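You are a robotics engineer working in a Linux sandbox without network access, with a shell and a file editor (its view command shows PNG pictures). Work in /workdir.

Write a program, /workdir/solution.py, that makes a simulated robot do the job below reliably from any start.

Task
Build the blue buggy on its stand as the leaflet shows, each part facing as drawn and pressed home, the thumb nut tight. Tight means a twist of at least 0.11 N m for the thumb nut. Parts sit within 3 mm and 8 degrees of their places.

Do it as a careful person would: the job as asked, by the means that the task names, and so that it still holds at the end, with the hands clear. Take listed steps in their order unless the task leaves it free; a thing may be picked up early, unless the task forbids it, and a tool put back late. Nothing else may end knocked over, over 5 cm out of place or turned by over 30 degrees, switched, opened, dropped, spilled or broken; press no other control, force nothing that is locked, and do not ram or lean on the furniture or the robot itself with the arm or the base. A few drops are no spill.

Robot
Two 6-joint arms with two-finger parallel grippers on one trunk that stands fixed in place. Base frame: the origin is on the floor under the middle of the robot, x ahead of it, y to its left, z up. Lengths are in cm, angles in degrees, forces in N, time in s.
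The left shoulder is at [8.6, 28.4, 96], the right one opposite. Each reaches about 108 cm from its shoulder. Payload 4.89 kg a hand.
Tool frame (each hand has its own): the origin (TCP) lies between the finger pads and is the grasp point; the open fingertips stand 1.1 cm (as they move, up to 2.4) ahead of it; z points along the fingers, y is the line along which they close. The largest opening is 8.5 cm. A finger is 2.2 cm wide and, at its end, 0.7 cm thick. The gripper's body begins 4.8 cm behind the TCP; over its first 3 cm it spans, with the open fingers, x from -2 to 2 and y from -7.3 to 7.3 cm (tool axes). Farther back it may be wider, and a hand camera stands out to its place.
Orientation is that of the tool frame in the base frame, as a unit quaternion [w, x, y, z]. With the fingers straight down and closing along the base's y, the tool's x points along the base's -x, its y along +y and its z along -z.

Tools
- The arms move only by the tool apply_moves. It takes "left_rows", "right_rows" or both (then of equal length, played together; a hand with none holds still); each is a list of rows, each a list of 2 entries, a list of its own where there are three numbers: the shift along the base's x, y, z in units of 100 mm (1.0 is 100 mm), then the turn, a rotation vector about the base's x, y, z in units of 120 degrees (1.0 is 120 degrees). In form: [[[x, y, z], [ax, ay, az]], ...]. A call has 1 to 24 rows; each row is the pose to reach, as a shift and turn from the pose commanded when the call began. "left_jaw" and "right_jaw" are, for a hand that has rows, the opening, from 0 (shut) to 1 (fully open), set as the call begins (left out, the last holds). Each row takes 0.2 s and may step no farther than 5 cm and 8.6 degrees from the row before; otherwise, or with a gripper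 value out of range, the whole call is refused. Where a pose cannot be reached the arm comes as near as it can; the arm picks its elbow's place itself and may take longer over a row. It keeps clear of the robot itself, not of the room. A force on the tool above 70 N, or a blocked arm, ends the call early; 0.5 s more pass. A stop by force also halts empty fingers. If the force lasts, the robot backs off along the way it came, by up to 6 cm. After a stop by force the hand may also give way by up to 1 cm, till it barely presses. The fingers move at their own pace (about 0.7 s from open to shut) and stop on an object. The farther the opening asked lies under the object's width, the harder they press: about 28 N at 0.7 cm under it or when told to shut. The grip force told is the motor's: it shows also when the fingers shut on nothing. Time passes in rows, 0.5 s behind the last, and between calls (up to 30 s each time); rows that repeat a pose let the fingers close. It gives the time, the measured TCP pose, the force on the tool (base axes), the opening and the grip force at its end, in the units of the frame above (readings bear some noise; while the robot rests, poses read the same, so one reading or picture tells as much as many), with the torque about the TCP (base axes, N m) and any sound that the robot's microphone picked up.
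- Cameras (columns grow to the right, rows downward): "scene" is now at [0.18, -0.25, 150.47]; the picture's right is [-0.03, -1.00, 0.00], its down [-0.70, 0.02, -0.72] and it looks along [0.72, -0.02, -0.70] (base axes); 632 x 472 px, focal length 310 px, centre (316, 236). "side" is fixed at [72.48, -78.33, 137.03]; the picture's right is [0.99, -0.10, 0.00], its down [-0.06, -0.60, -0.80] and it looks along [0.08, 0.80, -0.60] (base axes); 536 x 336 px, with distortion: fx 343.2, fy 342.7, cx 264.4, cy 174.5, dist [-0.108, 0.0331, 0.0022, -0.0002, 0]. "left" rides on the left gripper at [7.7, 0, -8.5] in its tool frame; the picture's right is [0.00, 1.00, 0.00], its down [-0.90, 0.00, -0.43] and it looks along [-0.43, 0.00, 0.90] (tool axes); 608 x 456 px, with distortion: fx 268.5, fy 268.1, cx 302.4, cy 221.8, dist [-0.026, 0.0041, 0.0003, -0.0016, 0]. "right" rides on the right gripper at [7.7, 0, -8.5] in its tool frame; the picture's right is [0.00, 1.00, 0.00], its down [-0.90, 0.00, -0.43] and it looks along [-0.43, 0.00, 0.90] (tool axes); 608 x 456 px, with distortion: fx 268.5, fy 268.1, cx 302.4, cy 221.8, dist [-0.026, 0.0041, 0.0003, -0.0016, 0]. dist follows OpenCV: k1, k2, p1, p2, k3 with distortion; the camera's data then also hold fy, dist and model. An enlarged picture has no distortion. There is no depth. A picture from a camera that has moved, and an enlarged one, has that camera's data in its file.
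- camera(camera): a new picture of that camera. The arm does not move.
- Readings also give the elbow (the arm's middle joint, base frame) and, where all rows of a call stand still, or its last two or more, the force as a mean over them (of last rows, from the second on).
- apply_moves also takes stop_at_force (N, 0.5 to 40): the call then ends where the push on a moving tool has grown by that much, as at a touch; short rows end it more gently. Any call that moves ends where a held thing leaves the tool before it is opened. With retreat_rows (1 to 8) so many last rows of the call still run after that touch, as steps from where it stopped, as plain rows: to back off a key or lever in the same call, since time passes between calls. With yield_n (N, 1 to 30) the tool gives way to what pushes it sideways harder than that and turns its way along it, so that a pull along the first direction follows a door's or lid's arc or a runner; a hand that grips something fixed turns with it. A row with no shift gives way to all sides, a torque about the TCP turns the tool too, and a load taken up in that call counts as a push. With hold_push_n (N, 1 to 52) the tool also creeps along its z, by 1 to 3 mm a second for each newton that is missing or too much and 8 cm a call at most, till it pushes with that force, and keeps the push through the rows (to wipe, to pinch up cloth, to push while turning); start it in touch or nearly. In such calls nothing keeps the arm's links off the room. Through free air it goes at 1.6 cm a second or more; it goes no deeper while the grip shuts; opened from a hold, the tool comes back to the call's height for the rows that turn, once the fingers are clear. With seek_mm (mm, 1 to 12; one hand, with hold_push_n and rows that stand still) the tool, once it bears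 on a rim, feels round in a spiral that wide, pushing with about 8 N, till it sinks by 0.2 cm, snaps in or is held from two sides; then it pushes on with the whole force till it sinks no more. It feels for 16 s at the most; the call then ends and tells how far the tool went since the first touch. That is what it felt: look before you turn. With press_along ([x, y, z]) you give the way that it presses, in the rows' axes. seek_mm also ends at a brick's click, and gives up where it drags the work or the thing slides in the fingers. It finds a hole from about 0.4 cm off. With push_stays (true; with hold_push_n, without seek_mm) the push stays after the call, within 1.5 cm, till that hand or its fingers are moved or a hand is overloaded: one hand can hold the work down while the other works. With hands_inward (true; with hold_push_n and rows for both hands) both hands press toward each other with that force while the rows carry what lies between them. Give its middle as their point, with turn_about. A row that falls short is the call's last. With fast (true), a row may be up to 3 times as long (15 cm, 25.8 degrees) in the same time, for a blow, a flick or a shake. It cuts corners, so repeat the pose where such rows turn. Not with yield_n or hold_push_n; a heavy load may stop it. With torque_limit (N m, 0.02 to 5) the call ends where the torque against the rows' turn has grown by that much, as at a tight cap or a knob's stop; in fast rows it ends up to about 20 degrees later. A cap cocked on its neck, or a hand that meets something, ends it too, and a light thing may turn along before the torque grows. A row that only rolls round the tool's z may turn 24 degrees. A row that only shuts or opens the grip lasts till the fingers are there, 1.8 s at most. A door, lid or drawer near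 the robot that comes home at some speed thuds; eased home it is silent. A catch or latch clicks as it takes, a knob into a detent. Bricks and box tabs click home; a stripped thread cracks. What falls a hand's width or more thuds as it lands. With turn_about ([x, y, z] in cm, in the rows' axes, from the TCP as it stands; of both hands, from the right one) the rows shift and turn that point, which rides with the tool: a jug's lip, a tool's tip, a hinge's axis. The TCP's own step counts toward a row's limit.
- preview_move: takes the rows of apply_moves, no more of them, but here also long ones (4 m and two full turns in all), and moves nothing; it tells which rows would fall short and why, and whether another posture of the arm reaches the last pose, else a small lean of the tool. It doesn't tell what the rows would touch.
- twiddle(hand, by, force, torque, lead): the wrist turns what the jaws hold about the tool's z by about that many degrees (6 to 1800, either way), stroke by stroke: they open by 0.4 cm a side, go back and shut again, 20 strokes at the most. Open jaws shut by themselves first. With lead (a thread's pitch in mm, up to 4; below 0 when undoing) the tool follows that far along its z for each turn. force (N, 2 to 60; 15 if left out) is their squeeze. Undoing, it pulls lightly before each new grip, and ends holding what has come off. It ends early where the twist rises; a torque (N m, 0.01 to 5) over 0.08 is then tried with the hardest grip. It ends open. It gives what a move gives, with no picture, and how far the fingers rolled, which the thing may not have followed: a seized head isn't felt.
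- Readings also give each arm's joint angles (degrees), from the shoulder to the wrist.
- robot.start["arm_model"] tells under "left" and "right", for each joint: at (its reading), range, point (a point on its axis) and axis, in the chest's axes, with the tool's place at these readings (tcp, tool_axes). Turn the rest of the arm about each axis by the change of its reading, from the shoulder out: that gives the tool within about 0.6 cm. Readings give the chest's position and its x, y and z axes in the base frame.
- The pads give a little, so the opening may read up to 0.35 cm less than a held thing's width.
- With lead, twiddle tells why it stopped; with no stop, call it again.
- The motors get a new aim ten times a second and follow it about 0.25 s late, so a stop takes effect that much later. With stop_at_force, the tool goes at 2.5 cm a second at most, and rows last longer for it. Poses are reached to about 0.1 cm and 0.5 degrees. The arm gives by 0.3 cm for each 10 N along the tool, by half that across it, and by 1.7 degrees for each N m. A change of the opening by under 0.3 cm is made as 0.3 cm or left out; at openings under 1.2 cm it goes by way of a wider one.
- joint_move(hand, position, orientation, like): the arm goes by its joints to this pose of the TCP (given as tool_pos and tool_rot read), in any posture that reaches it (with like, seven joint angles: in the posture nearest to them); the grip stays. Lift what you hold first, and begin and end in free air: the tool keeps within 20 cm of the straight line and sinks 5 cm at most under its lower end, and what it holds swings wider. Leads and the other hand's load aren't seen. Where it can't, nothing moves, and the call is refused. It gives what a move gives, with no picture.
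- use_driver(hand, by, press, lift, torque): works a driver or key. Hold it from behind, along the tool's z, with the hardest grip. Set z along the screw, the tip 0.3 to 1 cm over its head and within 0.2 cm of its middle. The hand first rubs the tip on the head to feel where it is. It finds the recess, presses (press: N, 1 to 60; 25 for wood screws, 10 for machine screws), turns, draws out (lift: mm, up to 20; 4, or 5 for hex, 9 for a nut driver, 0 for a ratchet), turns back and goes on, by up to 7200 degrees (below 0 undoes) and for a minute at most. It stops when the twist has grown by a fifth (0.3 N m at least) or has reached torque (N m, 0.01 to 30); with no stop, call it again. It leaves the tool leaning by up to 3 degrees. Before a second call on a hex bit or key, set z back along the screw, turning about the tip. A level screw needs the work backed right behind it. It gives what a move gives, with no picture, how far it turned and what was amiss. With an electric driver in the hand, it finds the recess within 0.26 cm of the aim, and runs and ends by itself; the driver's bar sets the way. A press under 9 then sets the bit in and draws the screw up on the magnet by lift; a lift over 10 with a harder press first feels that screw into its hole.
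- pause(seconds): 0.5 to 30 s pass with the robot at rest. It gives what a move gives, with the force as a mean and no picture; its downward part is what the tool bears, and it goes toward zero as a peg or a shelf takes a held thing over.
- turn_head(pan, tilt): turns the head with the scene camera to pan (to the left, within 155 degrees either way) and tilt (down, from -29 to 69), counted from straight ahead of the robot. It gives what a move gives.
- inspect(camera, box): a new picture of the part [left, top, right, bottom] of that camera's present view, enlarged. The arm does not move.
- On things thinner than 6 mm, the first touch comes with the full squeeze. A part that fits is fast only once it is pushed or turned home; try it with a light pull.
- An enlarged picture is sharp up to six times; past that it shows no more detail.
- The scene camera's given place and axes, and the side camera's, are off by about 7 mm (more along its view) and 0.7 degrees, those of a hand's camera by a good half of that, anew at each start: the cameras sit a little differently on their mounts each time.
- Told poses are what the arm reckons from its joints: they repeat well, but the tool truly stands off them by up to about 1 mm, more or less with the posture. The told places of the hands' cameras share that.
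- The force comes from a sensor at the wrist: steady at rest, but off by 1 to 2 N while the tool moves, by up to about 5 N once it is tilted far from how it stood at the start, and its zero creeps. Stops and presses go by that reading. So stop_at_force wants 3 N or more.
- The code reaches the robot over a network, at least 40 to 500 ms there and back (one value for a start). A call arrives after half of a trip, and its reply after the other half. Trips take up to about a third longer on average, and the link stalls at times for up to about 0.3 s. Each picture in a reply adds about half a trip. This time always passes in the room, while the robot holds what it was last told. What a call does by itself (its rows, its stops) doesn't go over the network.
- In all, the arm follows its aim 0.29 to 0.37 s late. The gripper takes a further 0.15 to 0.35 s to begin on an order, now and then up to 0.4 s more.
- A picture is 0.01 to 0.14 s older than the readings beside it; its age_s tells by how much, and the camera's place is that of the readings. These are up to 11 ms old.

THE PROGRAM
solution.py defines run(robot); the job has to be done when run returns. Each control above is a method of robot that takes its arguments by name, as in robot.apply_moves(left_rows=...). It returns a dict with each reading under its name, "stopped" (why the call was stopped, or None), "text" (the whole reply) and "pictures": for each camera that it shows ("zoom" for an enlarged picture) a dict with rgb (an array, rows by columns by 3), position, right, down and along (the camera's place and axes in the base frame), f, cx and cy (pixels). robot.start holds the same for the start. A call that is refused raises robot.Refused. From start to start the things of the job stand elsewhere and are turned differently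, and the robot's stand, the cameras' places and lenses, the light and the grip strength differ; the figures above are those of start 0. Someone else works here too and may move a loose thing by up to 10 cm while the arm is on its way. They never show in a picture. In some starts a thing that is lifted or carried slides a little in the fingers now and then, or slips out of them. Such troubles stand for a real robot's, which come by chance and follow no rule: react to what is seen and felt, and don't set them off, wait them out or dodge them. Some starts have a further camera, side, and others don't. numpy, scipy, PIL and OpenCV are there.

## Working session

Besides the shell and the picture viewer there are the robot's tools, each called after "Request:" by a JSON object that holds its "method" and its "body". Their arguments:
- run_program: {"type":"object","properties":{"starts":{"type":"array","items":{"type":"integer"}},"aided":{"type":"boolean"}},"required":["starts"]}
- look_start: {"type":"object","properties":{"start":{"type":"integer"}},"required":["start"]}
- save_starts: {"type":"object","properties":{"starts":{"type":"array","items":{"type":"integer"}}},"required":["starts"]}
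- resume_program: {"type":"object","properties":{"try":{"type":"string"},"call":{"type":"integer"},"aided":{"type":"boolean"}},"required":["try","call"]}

Start 0 reads:
clock: 0.0
left_tool_pos: [67.33, 39.94, 105.51]
left_tool_rot: [0.0, 0.0, 1.0, -0.001]
left_ft_force: [0.0, 0.0, 0.0]
left_moment: [0.0, 0.0, 0.0]
left_finger_gap: 8.51
left_grasp_force: 0.0
left_joint angles: [-10.8, 15.5, 0.0, 85.2, 100.7, 90.0, -10.8]
left_elbow: [17.29, 43.4, 137.01]
right_tool_pos: [58.78, -19.09, 103.09]
right_tool_rot: [0.0, 0.001, 1.0, 0.0]
right_ft_force: [0.0, 0.0, 0.0]
right_moment: [0.0, 0.0, 0.0]
right_finger_gap: 8.51
right_grasp_force: 0.1
right_joint angles: [10.0, 11.1, 0.0, 94.4, 105.5, 90.0, 10.1]
right_elbow: [13.88, -39.9, 137.71]
chest position: [-0.01, 0.0, 96.01]
chest axes: [[1.0, -0.0004, 0.0], [0.0004, 1.0, 0.0], [0.0, 0.0, 1.0]]
head pan, tilt: [-1.6, 44.1]
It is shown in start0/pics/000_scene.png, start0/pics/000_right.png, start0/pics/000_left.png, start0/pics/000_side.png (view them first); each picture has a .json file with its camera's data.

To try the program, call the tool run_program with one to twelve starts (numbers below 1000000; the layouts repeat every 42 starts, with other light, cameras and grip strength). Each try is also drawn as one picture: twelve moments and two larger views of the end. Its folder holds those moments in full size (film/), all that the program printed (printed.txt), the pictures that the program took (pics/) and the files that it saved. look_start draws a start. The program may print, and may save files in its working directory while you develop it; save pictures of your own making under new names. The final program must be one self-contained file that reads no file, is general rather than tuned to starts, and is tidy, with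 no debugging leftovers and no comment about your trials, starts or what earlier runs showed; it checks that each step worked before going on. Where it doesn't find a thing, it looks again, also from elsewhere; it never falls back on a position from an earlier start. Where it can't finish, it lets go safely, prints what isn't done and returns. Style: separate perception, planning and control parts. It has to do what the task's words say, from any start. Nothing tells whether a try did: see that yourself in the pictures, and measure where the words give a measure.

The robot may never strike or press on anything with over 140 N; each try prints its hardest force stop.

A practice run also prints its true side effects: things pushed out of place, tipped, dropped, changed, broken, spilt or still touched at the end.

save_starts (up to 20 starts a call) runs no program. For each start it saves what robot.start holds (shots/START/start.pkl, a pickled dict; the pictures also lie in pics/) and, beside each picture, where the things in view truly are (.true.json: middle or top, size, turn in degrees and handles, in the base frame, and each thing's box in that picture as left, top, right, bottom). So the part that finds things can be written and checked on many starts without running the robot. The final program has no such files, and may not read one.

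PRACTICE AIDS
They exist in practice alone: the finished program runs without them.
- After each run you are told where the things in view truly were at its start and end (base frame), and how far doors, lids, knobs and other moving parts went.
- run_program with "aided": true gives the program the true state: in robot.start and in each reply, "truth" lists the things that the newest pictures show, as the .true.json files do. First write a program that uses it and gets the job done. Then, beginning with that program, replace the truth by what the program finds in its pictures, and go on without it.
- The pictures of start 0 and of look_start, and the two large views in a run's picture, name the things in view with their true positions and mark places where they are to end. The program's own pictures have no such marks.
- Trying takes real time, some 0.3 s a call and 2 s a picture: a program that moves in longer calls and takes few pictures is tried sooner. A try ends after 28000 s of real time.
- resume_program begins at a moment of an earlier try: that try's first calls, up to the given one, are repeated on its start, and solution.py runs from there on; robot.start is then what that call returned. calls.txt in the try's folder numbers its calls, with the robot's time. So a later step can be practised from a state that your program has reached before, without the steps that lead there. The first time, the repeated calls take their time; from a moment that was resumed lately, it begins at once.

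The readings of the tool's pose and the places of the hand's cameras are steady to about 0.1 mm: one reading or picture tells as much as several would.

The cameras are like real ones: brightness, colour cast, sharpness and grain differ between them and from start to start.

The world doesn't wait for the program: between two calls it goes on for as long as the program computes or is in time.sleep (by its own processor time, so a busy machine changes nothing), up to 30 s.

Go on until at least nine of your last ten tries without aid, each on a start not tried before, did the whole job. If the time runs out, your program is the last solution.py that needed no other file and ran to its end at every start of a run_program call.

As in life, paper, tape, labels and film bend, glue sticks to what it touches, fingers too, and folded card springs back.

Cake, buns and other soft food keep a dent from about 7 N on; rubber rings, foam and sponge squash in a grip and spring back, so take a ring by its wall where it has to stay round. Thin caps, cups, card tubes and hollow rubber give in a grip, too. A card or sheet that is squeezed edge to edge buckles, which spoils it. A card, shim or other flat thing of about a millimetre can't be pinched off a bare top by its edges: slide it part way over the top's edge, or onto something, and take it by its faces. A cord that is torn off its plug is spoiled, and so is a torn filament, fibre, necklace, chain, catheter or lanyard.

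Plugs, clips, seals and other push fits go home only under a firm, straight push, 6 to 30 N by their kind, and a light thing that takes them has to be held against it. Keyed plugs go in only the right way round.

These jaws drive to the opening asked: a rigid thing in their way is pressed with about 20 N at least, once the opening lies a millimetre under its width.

```bash
cd /workdir; ls -laR . | head -50; cat start0/pics/*.json; nproc; python3 -V; pip list 2>/dev/null
```

```text
.:
total 16
drwxr-xr-x  4 agent agent 4096 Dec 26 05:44 .
drwxr-xr-x 22 root  root  4096 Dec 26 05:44 ..
drwxr-xr-x  2 agent agent 4096 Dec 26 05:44 pics
drwxr-xr-x  3 agent agent 4096 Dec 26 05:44 start0

./pics:
total 8
drwxr-xr-x 2 agent agent 4096 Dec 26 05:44 .
drwxr-xr-x 4 agent agent 4096 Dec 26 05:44 ..

./start0:
total 12
drwxr-xr-x 3 agent agent 4096 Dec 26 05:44 .
drwxr-xr-x 4 agent agent 4096 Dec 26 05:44 ..
drwxr-xr-x 2 agent agent 4096 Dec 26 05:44 pics

./start0/pics:
total 1396
drwxr-xr-x 2 agent agent   4096 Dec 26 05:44 .
drwxr-xr-x 3 agent agent   4096 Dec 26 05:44 ..
-rw-r--r-- 1 agent agent    273 Jan  1  1970 000_left.json
-rw-r--r-- 1 agent agent 368690 Jan  1  1970 000_left.png
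-rw-r--r-- 1 agent agent    269 Jan  1  1970 000_right.json
-rw-r--r-- 1 agent agent 356009 Jan  1  1970 000_right.png
-rw-r--r-- 1 agent agent    196 Jan  1  1970 000_scene.json
-rw-r--r-- 1 agent agent 396556 Jan  1  1970 000_scene.png
-rw-r--r-- 1 agent agent    275 Jan  1  1970 000_side.json
-rw-r--r-- 1 agent agent 278389 Jan  1  1970 000_side.png
{"position": [59.63, 39.94, 113.96], "right": [-0.0015, 1.0, -0.0012], "down": [0.9028, 0.0019, 0.4302], "along": [0.4302, -0.0004, -0.9028], "f": 268.5, "cx": 302.4, "cy": 221.8, "fy": 268.1, "dist": [-0.026, 0.0041, 0.0003, -0.0016, 0], "model": "radial", "age_s": 0.048}{"position": [51.03, -19.08, 111.52], "right": [0.0, 1.0, -0.0003], "down": [0.9023, 0.0001, 0.4311], "along": [0.4311, -0.0002, -0.9023], "f": 268.5, "cx": 302.4, "cy": 221.8, "fy": 268.1, "dist": [-0.026, 0.0041, 0.0003, -0.0016, 0], "model": "radial", "age_s": 0.04}{"position": [0.18, -0.25, 150.47], "right": [-0.0285, -0.9996, 0.0], "down": [-0.6952, 0.0198, -0.7186], "along": [0.7183, -0.0205, -0.6954], "f": 309.6, "cx": 316.0, "cy": 236.0, "age_s": 0.023}{"position": [72.48, -78.33, 137.03], "right": [0.9946, -0.1036, 0.0], "down": [-0.0622, -0.5969, -0.7999], "along": [0.0829, 0.7956, -0.6001], "f": 343.2, "cx": 264.4, "cy": 174.5, "fy": 342.7, "dist": [-0.108, 0.0331, 0.0022, -0.0002, 0], "model": "radial", "age_s": 0.045}2
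Python 3.13.15
```

View /workdir/start0/pics/000_scene.png

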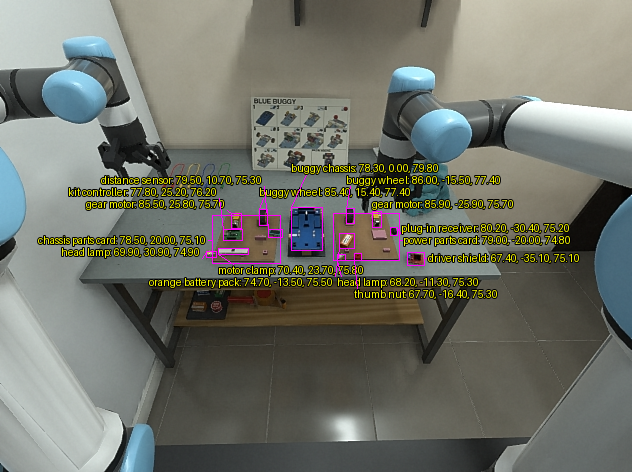

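View /workdir/start0/pics/000_right.png

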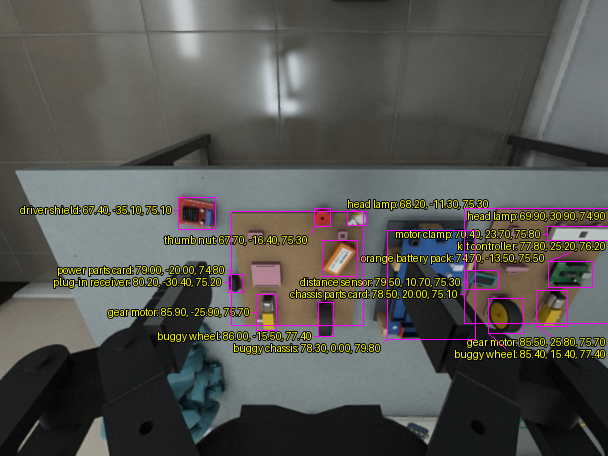

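View /workdir/start0/pics/000_left.png

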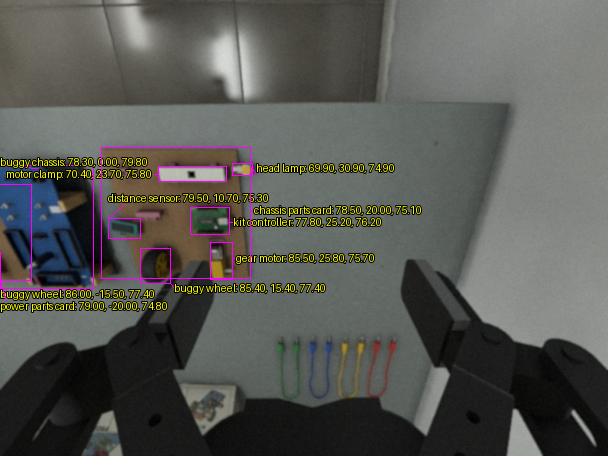

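View /workdir/start0/pics/000_side.png

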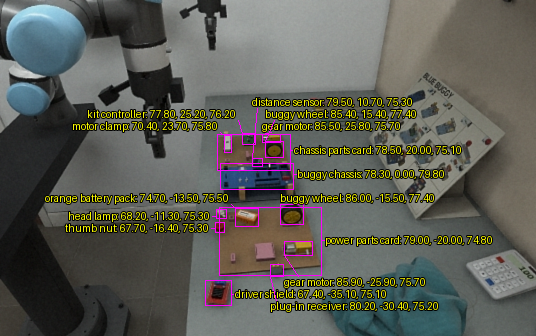

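Request:
{"method": "save_starts", "body": {"starts": [0,1,2,3,4,5,6,7,8,9,10,11,12,13,14,15,16,17,18,19]}}

```text
shots/0: start.pkl, pics/000_scene.true.json, pics/000_right.true.json, pics/000_left.true.json, pics/000_side.true.json
shots/1: start.pkl, pics/000_scene.true.json, pics/000_right.true.json, pics/000_left.true.json, pics/000_side.true.json
shots/2: start.pkl, pics/000_scene.true.json, pics/000_right.true.json, pics/000_left.true.json, pics/000_side.true.json
shots/3: start.pkl, pics/000_scene.true.json, pics/000_right.true.json, pics/000_left.true.json, pics/000_side.true.json
shots/4: start.pkl, pics/000_scene.true.json, pics/000_right.true.json, pics/000_left.true.json, pics/000_side.true.json
shots/5: start.pkl, pics/000_scene.true.json, pics/000_right.true.json, pics/000_left.true.json, pics/000_side.true.json
shots/6: start.pkl, pics/000_scene.true.json, pics/000_right.true.json, pics/000_left.true.json, pics/000_side.true.json
shots/7: start.pkl, pics/000_scene.true.json, pics/000_right.true.json, pics/000_left.true.json, pics/000_side.true.json
shots/8: start.pkl, pics/000_scene.true.json, pics/000_right.true.json, pics/000_left.true.json, pics/000_side.true.json
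shots/9: start.pkl, pics/000_scene.true.json, pics/000_right.true.json, pics/000_left.true.json, pics/000_side.true.json
shots/10: start.pkl, pics/000_scene.true.json, pics/000_right.true.json, pics/000_left.true.json, pics/000_side.true.json
shots/11: start.pkl, pics/000_scene.true.json, pics/000_right.true.json, pics/000_left.true.json, pics/000_side.true.json
shots/12: start.pkl, pics/000_scene.true.json, pics/000_right.true.json, pics/000_left.true.json, pics/000_side.true.json
shots/13: start.pkl, pics/000_scene.true.json, pics/000_right.true.json, pics/000_left.true.json, pics/000_side.true.json
shots/14: start.pkl, pics/000_scene.true.json, pics/000_right.true.json, pics/000_left.true.json, pics/000_side.true.json
shots/15: start.pkl, pics/000_scene.true.json, pics/000_right.true.json, pics/000_left.true.json, pics/000_side.true.json
shots/16: start.pkl, pics/000_scene.true.json, pics/000_right.true.json, pics/000_left.true.json, pics/000_side.true.json
shots/17: start.pkl, pics/000_scene.true.json, pics/000_right.true.json, pics/000_left.true.json, pics/000_side.true.json
shots/18: start.pkl, pics/000_scene.true.json, pics/000_right.true.json, pics/000_left.true.json, pics/000_side.true.json
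shots/19: start.pkl, pics/000_scene.true.json, pics/000_right.true.json, pics/000_left.true.json, pics/000_side.true.json
```

```bash
cd /workdir; cat > solution.py <<'E'
import numpy as np
def run(robot):
    s=robot.start
    for k,v in s.items():
        if k not in('pictures',): print(k, v)
    r=robot.inspect(camera='scene',box=[245,90,355,175])
    print(r['text'])
    for b in ([248,95,302,135],[298,95,352,135],[248,130,302,170],[298,130,352,170]):
        robot.inspect(camera='scene',box=b)
    robot.inspect(camera='scene',box=[205,190,430,275])
    robot.inspect(camera='scene',box=[270,195,345,260])
    robot.inspect(camera='side',box=[200,120,330,220])
    robot.inspect(camera='side',box=[200,200,330,310])
    robot.inspect(camera='side',box=[370,60,510,230])
E
```

```text
(no output)
```

Request:
{"method": "run_program", "body": {"starts": [0], "aided": true}}

```text
start 0: the program ran to its end; ended at 3 s after 10 calls; force stops 0; side effects: none; picture: runs/002_start0/film.png
truly, at the start (base frame, cm): gear motor middle [85.5, 25.8, 75.7], turned 174.0 degrees; gear motor middle [85.9, -25.9, 75.7], turned 2.0 degrees; motor clamp middle [70.4, 23.7, 75.8], turned -91.0 degrees; buggy wheel middle [85.4, 15.4, 77.4], turned 4.0 degrees; head lamp middle [69.9, 30.9, 74.9], turned -2.0 degrees; buggy wheel middle [86.0, -15.5, 77.4], turned 4.0 degrees; head lamp middle [68.2, -11.3, 75.3], turned -56.0 degrees; thumb nut middle [67.7, -16.4, 75.3], turned 20.0 degrees; orange battery pack middle [74.7, -13.5, 75.5], turned 152.0 degrees; kit controller middle [77.8, 25.2, 76.2], turned -91.0 degrees; driver shield middle [67.4, -35.1, 75.1], turned 78.0 degrees; distance sensor middle [79.5, 10.7, 75.3], turned -103.0 degrees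; plug-in receiver middle [80.2, -30.4, 75.2], turned 0.0 degrees; power parts card middle [79.0, -20.0, 74.8], turned -90.0 degrees; buggy chassis middle [78.3, 0.0, 79.8], turned -90.0 degrees; chassis parts card middle [78.5, 20.0, 75.1], turned -91.0 degrees
truly, at the end (base frame, cm): gear motor middle [85.5, 25.8, 75.7], turned 174.0 degrees; gear motor middle [85.9, -25.9, 75.7], turned 2.0 degrees; motor clamp middle [70.4, 23.7, 75.8], turned -91.0 degrees; buggy wheel middle [85.4, 15.4, 77.4], turned 4.0 degrees; head lamp middle [69.9, 30.9, 74.9], turned -2.0 degrees; buggy wheel middle [86.0, -15.5, 77.4], turned 4.0 degrees; head lamp middle [68.2, -11.3, 75.3], turned -56.0 degrees; thumb nut middle [67.7, -16.4, 75.3], turned 20.0 degrees; orange battery pack middle [74.7, -13.5, 75.5], turned 152.0 degrees; kit controller middle [77.8, 25.2, 76.2], turned -91.0 degrees; driver shield middle [67.4, -35.1, 75.1], turned 78.0 degrees; distance sensor middle [79.5, 10.7, 75.3], turned -103.0 degrees; plug-in receiver middle [80.2, -30.4, 75.2], turned 0.0 degrees; power parts card middle [79.0, -20.0, 74.8], turned -90.0 degrees; buggy chassis middle [78.3, 0.0, 79.8], turned -90.0 degrees; chassis parts card middle [78.5, 20.0, 75.1], turned -91.0 degrees
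, 'size': [5.6, 1.9, 2.8], 'yaw': 152.0, 'tilt': 90, 'foot_top_z': [74.6, 76.5]}, {'name': 'kit controller', 'centre': [77.8, 25.2, 76.2], 'size': [5.8, 4.2, 1.0], 'yaw': -91.0, 'tilt': 0, 'foot_top_z': [75.7, 76.7]}, {'name': 'driver shield', 'centre': [67.4, -35.1, 75.1], 'size': [5.2, 4.2, 2.1], 'yaw': 78.0, 'tilt': 0, 'foot_top_z': [74.0, 76.1]}, {'name': 'distance sensor', 'centre': [79.5, 10.7, 75.3], 'size': [4.5, 1.5, 3.0], 'yaw': -103.0, 'tilt': 90, 'foot_top_z': [74.6, 76.1]}, {'name': 'plug-in receiver', 'centre': [80.2, -30.4, 75.2], 'size': [2.6, 1.4, 2.4], 'yaw': 0.0, 'tilt': 118, 'foot_top_z': [74.0, 76.3]}, {'name': 'power parts card', 'centre': [79.0, -20.0, 74.8], 'size': [20.0, 23.0, 1.7], 'yaw': -90.0, 'tilt': 0, 'foot_top_z': [74.0, 75.7]}, {'name': 'buggy chassis', 'centre': [78.3, 0.0, 79.8], 'size': [10.0, 20.0, 5.7], 'yaw': -90.0, 'tilt': 0, 'foot_top_z': [77.0, 82.7]}, {'name': 'chassis parts card', 'centre': [78.5, 20.0, 75.1], 'size': [20.0, 23.0, 2.2], 'yaw': -91.0, 'tilt': 0, 'foot_top_z': [74.0, 76.2]}]
arm_model {'left': {'at': [-10.76, 15.47, 0.0, 85.21, 100.65, 89.95, -10.76], 'range': [[-170.0, 170.0], [-95.0, 112.0], [0.0, 0.0], [2.0, 164.0], [-66.0, 273.0], [-170.0, 170.0], [-175.0, 175.0]], 'point': [[6.0, 42.0, 0.0], [8.58, 28.44, 0.0], [8.58, 28.44, 0.0], [17.27, 43.43, 40.96], [55.11, 50.62, 33.7], [57.48, 38.14, 33.7], [67.31, 40.0, 23.69]], 'axis': [[0.0, 0.0, -1.0], [-0.1867, 0.9824, 0.0], [0.0, 0.0, 0.0], [-0.1867, 0.9824, 0.0], [0.1867, -0.9824, 0.0], [0.9824, 0.1867, -0.0004], [0.0002, 0.0009, 1.0]], 'slides': [False, False, False, False, False, False, False], 'tcp': [67.3, 39.99, 9.49], 'tool_axes': [[-1.0, 0.0001, 0.0002], [0.0001, 1.0, -0.0009], [-0.0002, -0.0009, -1.0]]}, 'right': {'at': [10.02, 11.06, 0.0, 94.35, 105.46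, 90.01, 10.12], 'range': [[-170.0, 170.0], [-95.0, 112.0], [0.0, 0.0], [2.0, 164.0], [-66.0, 273.0], [-170.0, 170.0], [-175.0, 175.0]], 'point': [[6.0, -42.0, 0.0], [3.6, -28.41, 0.0], [3.6, -28.41, 0.0], [13.91, -39.89, 41.71], [51.12, -33.31, 31.29], [48.91, -20.81, 31.29], [58.77, -19.07, 21.3]], 'axis': [[0.0, 0.0, 1.0], [-0.1741, 0.9847, 0.0], [0.0, 0.0, 0.0], [-0.1741, 0.9847, 0.0], [0.1741, -0.9847, 0.0], [-0.9847, -0.1741, -0.0007], [0.0007, -0.0001, -1.0]], 'slides': [False, False, False, False, False, False, False], 'tcp': [58.78, -19.07, 7.09], 'tool_axes': [[-1.0, 0.0017, -0.0007], [0.0017, 1.0, -0.0001], [0.0007, -0.0001, -1.0]]}}
5.55 times; it has an f, cx and cy of its own
```

```bash
cd /workdir; ls -R runs | head -60; cat runs/002_start0/printed.txt | cut -c1-6000; cat shots/0/pics/000_scene.true.json
```

```text
runs:
002_start0

runs/002_start0:
calls.txt
film
film.png
pics
printed.txt
solution.py

runs/002_start0/film:
00_0s.png
01_0s.png
02_0s.png
03_0s.png
04_0s.png
05_0s.png
06_3s.png
07_3s.png
08_3s.png
09_3s.png
10_3s.png
11_3s.png

runs/002_start0/pics:
000_left.json
000_left.png
000_right.json
000_right.png
000_scene.json
000_scene.png
000_side.json
000_side.png
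001_zoom.json
001_zoom.png
002_zoom.json
002_zoom.png
003_zoom.json
003_zoom.png
004_zoom.json
004_zoom.png
005_zoom.json
005_zoom.png
006_zoom.json
006_zoom.png
007_zoom.json
007_zoom.png
008_zoom.json
008_zoom.png
009_zoom.json
009_zoom.png
010_zoom.json
010_zoom.png
stopped None
text clock: 0.0
left_tool_pos: [67.33, 39.94, 105.51]
left_tool_rot: [0.0, 0.0, 1.0, -0.001]
left_ft_force: [0.0, 0.0, 0.0]
left_moment: [0.0, 0.0, 0.0]
left_finger_gap: 8.51
left_grasp_force: 0.0
left_joint angles: [-10.8, 15.5, 0.0, 85.2, 100.7, 90.0, -10.8]
left_elbow: [17.29, 43.4, 137.01]
right_tool_pos: [58.78, -19.09, 103.09]
right_tool_rot: [0.0, 0.001, 1.0, 0.0]
right_ft_force: [0.0, 0.0, 0.0]
right_moment: [0.0, 0.0, 0.0]
right_finger_gap: 8.51
right_grasp_force: 0.1
right_joint angles: [10.0, 11.1, 0.0, 94.4, 105.5, 90.0, 10.1]
right_elbow: [13.88, -39.9, 137.71]
chest position: [-0.01, 0.0, 96.01]
chest axes: [[1.0, -0.0004, 0.0], [0.0004, 1.0, 0.0], [0.0, 0.0, 1.0]]
head pan, tilt: [-1.6, 44.1]
clock 0.0
left_tool_pos [67.33, 39.94, 105.51]
left_tool_rot [0.0, 0.0, 1.0, -0.001]
left_ft_force [0.0, 0.0, 0.0]
left_moment [0.0, 0.0, 0.0]
left_finger_gap 8.51
left_grasp_force 0.0
left_joint angles [-10.8, 15.5, 0.0, 85.2, 100.7, 90.0, -10.8]
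left_elbow [17.29, 43.4, 137.01]
right_tool_pos [58.78, -19.09, 103.09]
right_tool_rot [0.0, 0.001, 1.0, 0.0]
right_ft_force [0.0, 0.0, 0.0]
right_moment [0.0, 0.0, 0.0]
right_finger_gap 8.51
right_grasp_force 0.1
right_joint angles [10.0, 11.1, 0.0, 94.4, 105.5, 90.0, 10.1]
right_elbow [13.88, -39.9, 137.71]
chest position [-0.01, 0.0, 96.01]
chest axes [[1.0, -0.0004, 0.0], [0.0004, 1.0, 0.0], [0.0, 0.0, 1.0]]
head pan, tilt [-1.6, 44.1]
truth [{'name': 'gear motor', 'centre': [85.5, 25.8, 75.7], 'size': [2.2, 6.4, 3.2], 'yaw': 174.0, 'tilt': 90, 'foot_top_z': [74.6, 76.8]}, {'name': 'gear motor', 'centre': [85.9, -25.9, 75.7], 'size': [2.2, 6.4, 3.2], 'yaw': 2.0, 'tilt': 90, 'foot_top_z': [74.6, 76.8]}, {'name': 'motor clamp', 'centre': [70.4, 23.7, 75.8], 'size': [9.4, 2.0, 0.8], 'yaw': -91.0, 'tilt': 0, 'foot_top_z': [75.4, 76.2]}, {'name': 'buggy wheel', 'centre': [85.4, 15.4, 77.4], 'size': [5.6, 5.6, 2.2], 'yaw': 4.0, 'tilt': 90, 'foot_top_z': [74.6, 80.2]}, {'name': 'head lamp', 'centre': [69.9, 30.9, 74.9], 'size': [1.6, 1.7, 2.8], 'yaw': -2.0, 'tilt': 93, 'foot_top_z': [74.0, 75.9]}, {'name': 'buggy wheel', 'centre': [86.0, -15.5, 77.4], 'size': [5.6, 5.6, 2.2], 'yaw': 4.0, 'tilt': 90, 'foot_top_z': [74.6, 80.2]}, {'name': 'head lamp', 'centre': [68.2, -11.3, 75.3], 'size': [1.6, 1.7, 2.8], 'yaw': -56.0, 'tilt': 79, 'foot_top_z': [74.2, 76.3]}, {'name': 'thumb nut', 'centre': [67.7, -16.4, 75.3], 'size': [2.4, 2.4, 1.5], 'yaw': 20.0, 'tilt': 0, 'foot_top_z': [74.6, 76.1]}, {'name': 'orange battery pack', 'centre': [74.7, -13.5, 75.5], 'size': [5.6, 1.9, 2.8], 'yaw': 152.0, 'tilt': 90, 'foot_top_z': [74.6, 76.5]}, {'name': 'kit controller', 'centre': [77.8, 25.2, 76.2], 'size': [5.8, 4.2, 1.0], 'yaw': -91.0, 'tilt': 0, 'foot_top_z': [75.7, 76.7]}, {'name': 'driver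 shield', 'centre': [67.4, -35.1, 75.1], 'size': [5.2, 4.2, 2.1], 'yaw': 78.0, 'tilt': 0, 'foot_top_z': [74.0, 76.1]}, {'name': 'distance sensor', 'centre': [79.5, 10.7, 75.3], 'size': [4.5, 1.5, 3.0], 'yaw': -103.0, 'tilt': 90, 'foot_top_z': [74.6, 76.1]}, {'name': 'plug-in receiver', 'centre': [80.2, -30.4, 75.2], 'size': [2.6, 1.4, 2.4], 'yaw': 0.0, 'tilt': 118, 'foot_top_z': [74.0, 76.3]}, {'name': 'power parts card', 'centre': [79.0, -20.0, 74.8], 'size': [20.0, 23.0, 1.7], 'yaw': -90.0, 'tilt': 0, 'foot_top_z': [74.0, 75.7]}, {'name': 'buggy chassis', 'centre': [78.3, 0.0, 79.8], 'size': [10.0, 20.0, 5.7], 'yaw': -90.0, 'tilt': 0, 'foot_top_z': [77.0, 82.7]}, {'name': 'chassis parts card', 'centre': [78.5, 20.0, 75.1], 'size': [20.0, 23.0, 2.2], 'yaw': -91.0, 'tilt': 0, 'foot_top_z': [74.0, 76.2]}]
arm_model {'left': {'at': [-10.76, 15.47, 0.0, 85.21, 100.65, 89.95, -10.76], 'range': [[-170.0, 170.0], [-95.0, 112.0], [0.0, 0.0], [2.0, 164.0], [-66.0, 273.0], [-170.0, 170.0], [-175.0, 175.0]], 'point': [[6.0, 42.0, 0.0], [8.58, 28.44, 0.0], [8.58, 28.44, 0.0], [17.27, 43.43, 40.96], [55.11, 50.62, 33.7], [57.48, 38.14, 33.7], [67.31, 40.0, 23.69]], 'axis': [[0.0, 0.0, -1.0], [-0.1867, 0.9824, 0.0], [0.0, 0.0, 0.0], [-0.1867, 0.9824, 0.0], [0.1867, -0.9824, 0.0], [0.9824, 0.1867, -0.0004], [0.0002, 0.0009, 1.0]], 'slides': [False, False, False, False, False, False, False], 'tcp': [67.3, 39.99, 9.49], 'tool_axes': [[-1.0, 0.0001, 0.0002], [0.0001, 1.0, -0.0009], [-0.0002, -0.0009, -1.0]]}, 'right': {'at': [10.02, 11.06, 0.0, 94.35, 105.46, 90.01, 10.12], 'range': [[-170.0, 170.0], [-95.0, 112.0], [0.0, 0.0], [2.0, 164.0], [-66.0, 273.0], [-170.0, 170.0], [-175.0, 175.0]], 'point': [[6.0, -42.0, 0.0], [3.6, -28.41, 0.0], [3.6, -28.41, 0.0], [13.91, -39.89, 41.71], [51.12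, -33.31, 31.29], [48.91, -20.81, 31.29], [58.77, -19.07, 21.3]], 'axis': [[0.0, 0.0, 1.0], [-0.1741, 0.9847, 0.0], [0.0, 0.0, 0.0], [-0.1741, 0.9847, 0.0], [0.1741, -0.9847, 0.0], [-0.9847, -0.1741, -0.0007], [0.0007, -0.0001, -1.0]], 'slides': [False, False, False, False, False, False, False], 'tcp': [58.78, -19.07, 7.09], 'tool_axes': [[-1.0, 0.0017, -0.0007], [0.0017, 1.0, -0.0001], [0.0007, -0.0001, -1.0]]}}
5.55 times; it has an f, cx and cy of its own
{"time_s": 0.0, "things": [{"name": "gear motor", "centre": [85.5, 25.8, 75.7], "size": [2.2, 6.4, 3.2], "yaw": 174.0, "tilt": 90, "foot_top_z": [74.6, 76.8], "box": [231, 213, 241, 228]}, {"name": "gear motor", "centre": [85.9, -25.9, 75.7], "size": [2.2, 6.4, 3.2], "yaw": 2.0, "tilt": 90, "foot_top_z": [74.6, 76.8], "box": [372, 211, 381, 227]}, {"name": "motor clamp", "centre": [70.4, 23.7, 75.8], "size": [9.4, 2.0, 0.8], "yaw": -91.0, "tilt": 0, "foot_top_z": [75.4, 76.2], "box": [218, 248, 248, 254]}, {"name": "buggy wheel", "centre": [85.4, 15.4, 77.4], "size": [5.6, 5.6, 2.2], "yaw": 4.0, "tilt": 90, "foot_top_z": [74.6, 80.2], "box": [259, 209, 267, 225]}, {"name": "head lamp", "centre": [69.9, 30.9, 74.9], "size": [1.6, 1.7, 2.8], "yaw": -2.0, "tilt": 93, "foot_top_z": [74.0, 75.9], "box": [206, 251, 216, 257]}, {"name": "buggy wheel", "centre": [86.0, -15.5, 77.4], "size": [5.6, 5.6, 2.2], "yaw": 4.0, "tilt": 90, "foot_top_z": [74.6, 80.2], "box": [346, 208, 354, 223]}, {"name": "head lamp", "centre": [68.2, -11.3, 75.3], "size": [1.6, 1.7, 2.8], "yaw": -56.0, "tilt": 79, "foot_top_z": [74.2, 76.3], "box": [337, 254, 345, 260]}, {"name": "thumb nut", "centre": [67.7, -16.4, 75.3], "size": [2.4, 2.4, 1.5], "yaw": 20.0, "tilt": 0, "foot_top_z": [74.6, 76.1], "box": [354, 253, 361, 260]}, {"name": "orange battery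 pack", "centre": [74.7, -13.5, 75.5], "size": [5.6, 1.9, 2.8], "yaw": 152.0, "tilt": 90, "foot_top_z": [74.6, 76.5], "box": [339, 233, 354, 248]}, {"name": "kit controller", "centre": [77.8, 25.2, 76.2], "size": [5.8, 4.2, 1.0], "yaw": -91.0, "tilt": 0, "foot_top_z": [75.7, 76.7], "box": [223, 229, 242, 240]}, {"name": "driver shield", "centre": [67.4, -35.1, 75.1], "size": [5.2, 4.2, 2.1], "yaw": 78.0, "tilt": 0, "foot_top_z": [74.0, 76.1], "box": [407, 252, 424, 265]}, {"name": "distance sensor", "centre": [79.5, 10.7, 75.3], "size": [4.5, 1.5, 3.0], "yaw": -103.0, "tilt": 90, "foot_top_z": [74.6, 76.1], "box": [268, 229, 282, 237]}, {"name": "plug-in receiver", "centre": [80.2, -30.4, 75.2], "size": [2.6, 1.4, 2.4], "yaw": 0.0, "tilt": 118, "foot_top_z": [74.0, 76.3], "box": [390, 227, 397, 235]}, {"name": "power parts card", "centre": [79.0, -20.0, 74.8], "size": [20.0, 23.0, 1.7], "yaw": -90.0, "tilt": 0, "foot_top_z": [74.0, 75.7], "box": [333, 213, 399, 260]}, {"name": "buggy chassis", "centre": [78.3, 0.0, 79.8], "size": [10.0, 20.0, 5.7], "yaw": -90.0, "tilt": 0, "foot_top_z": [77.0, 82.7], "box": [291, 207, 322, 250]}, {"name": "chassis parts card", "centre": [78.5, 20.0, 75.1], "size": [20.0, 23.0, 2.2], "yaw": -91.0, "tilt": 0, "foot_top_z": [74.0, 76.2], "box": [212, 215, 280, 263]}]}
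```

View /workdir/runs/002_start0/film.png

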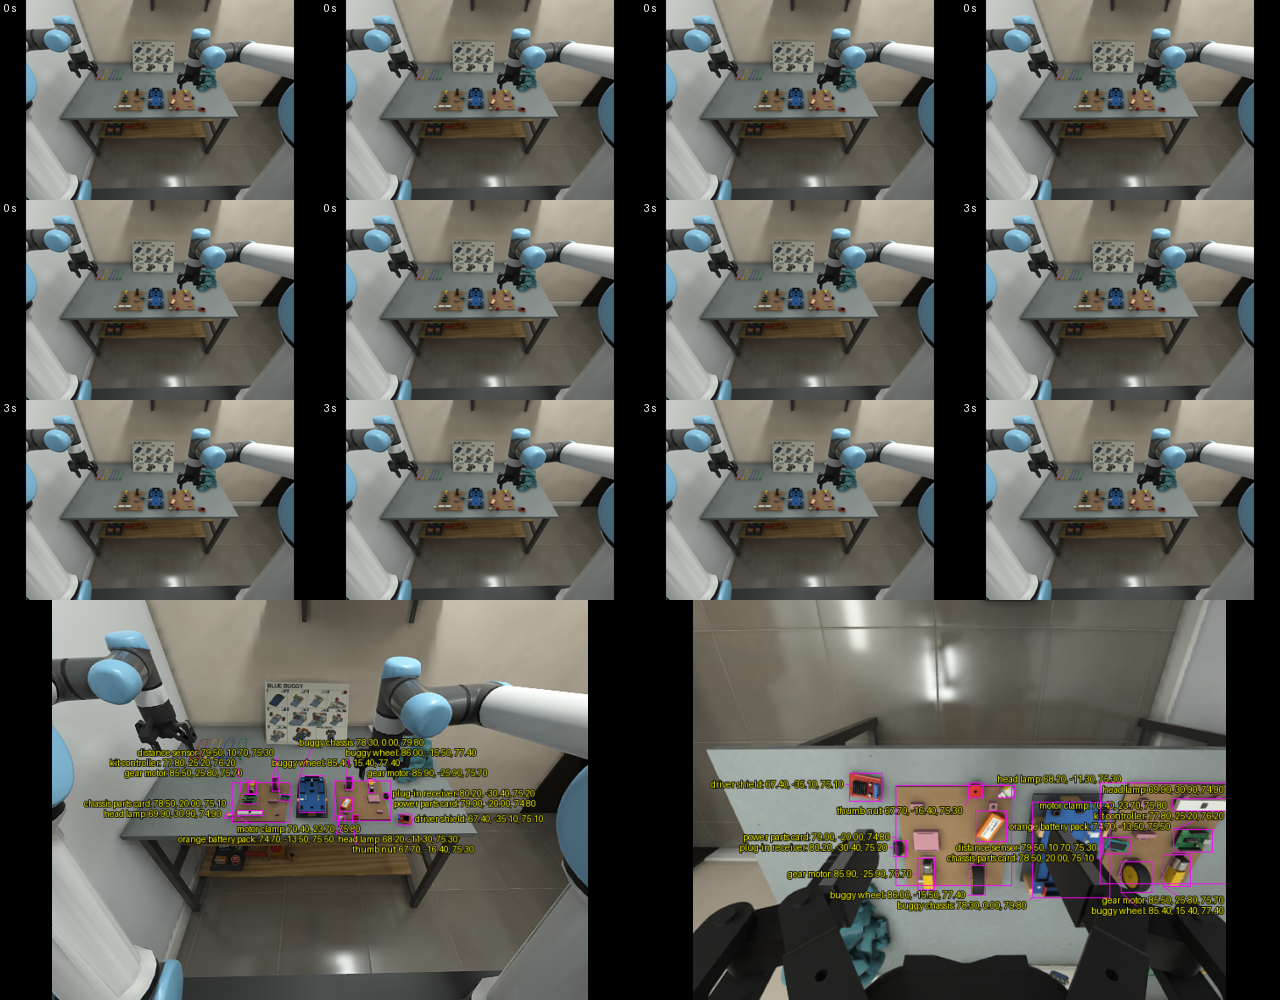

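View /workdir/runs/002_start0/pics/001_zoom.png

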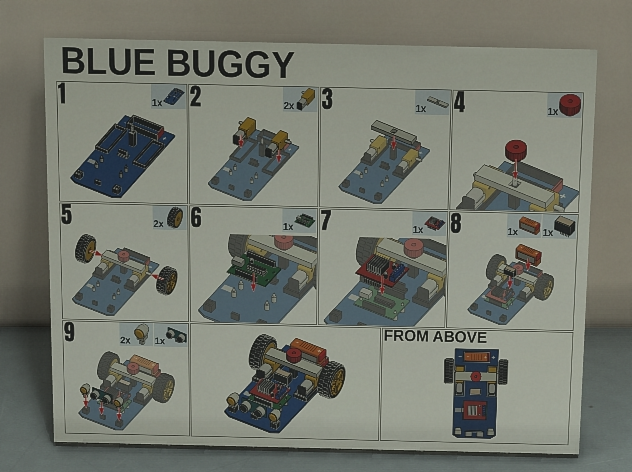

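View /workdir/runs/002_start0/pics/006_zoom.png

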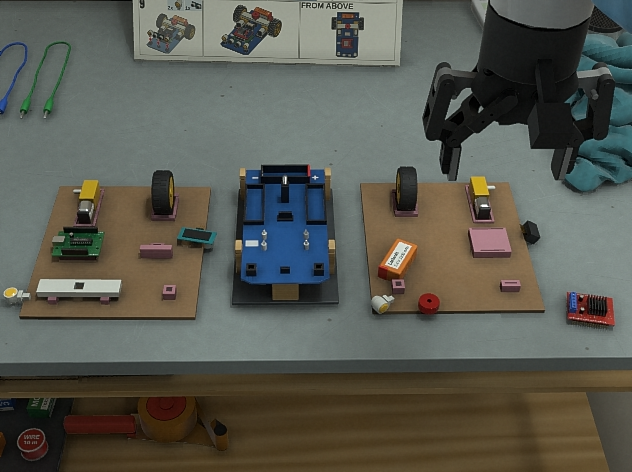

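View /workdir/runs/002_start0/pics/008_zoom.png

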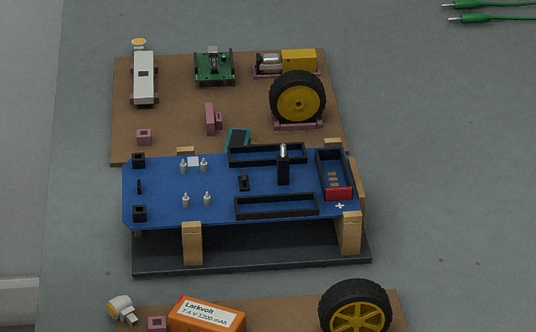

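View /workdir/runs/002_start0/pics/009_zoom.png

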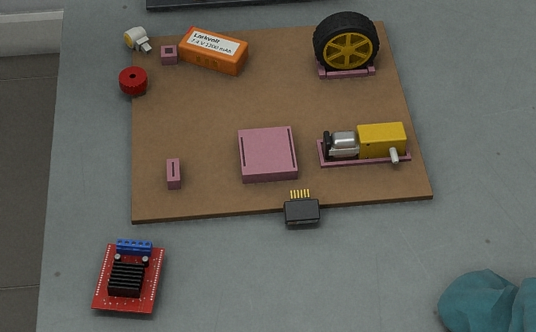

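Request:
{"method": "save_starts", "body": {"starts": [20,21,22,23,24,25,26,27]}}

```text
shots/20: start.pkl, pics/000_scene.true.json, pics/000_right.true.json, pics/000_left.true.json, pics/000_side.true.json
shots/21: start.pkl, pics/000_scene.true.json, pics/000_right.true.json, pics/000_left.true.json, pics/000_side.true.json
shots/22: start.pkl, pics/000_scene.true.json, pics/000_right.true.json, pics/000_left.true.json, pics/000_side.true.json
shots/23: start.pkl, pics/000_scene.true.json, pics/000_right.true.json, pics/000_left.true.json, pics/000_side.true.json
shots/24: start.pkl, pics/000_scene.true.json, pics/000_right.true.json, pics/000_left.true.json, pics/000_side.true.json
shots/25: start.pkl, pics/000_scene.true.json, pics/000_right.true.json, pics/000_left.true.json, pics/000_side.true.json
shots/26: start.pkl, pics/000_scene.true.json, pics/000_right.true.json, pics/000_left.true.json, pics/000_side.true.json
shots/27: start.pkl, pics/000_scene.true.json, pics/000_right.true.json, pics/000_left.true.json, pics/000_side.true.json
```

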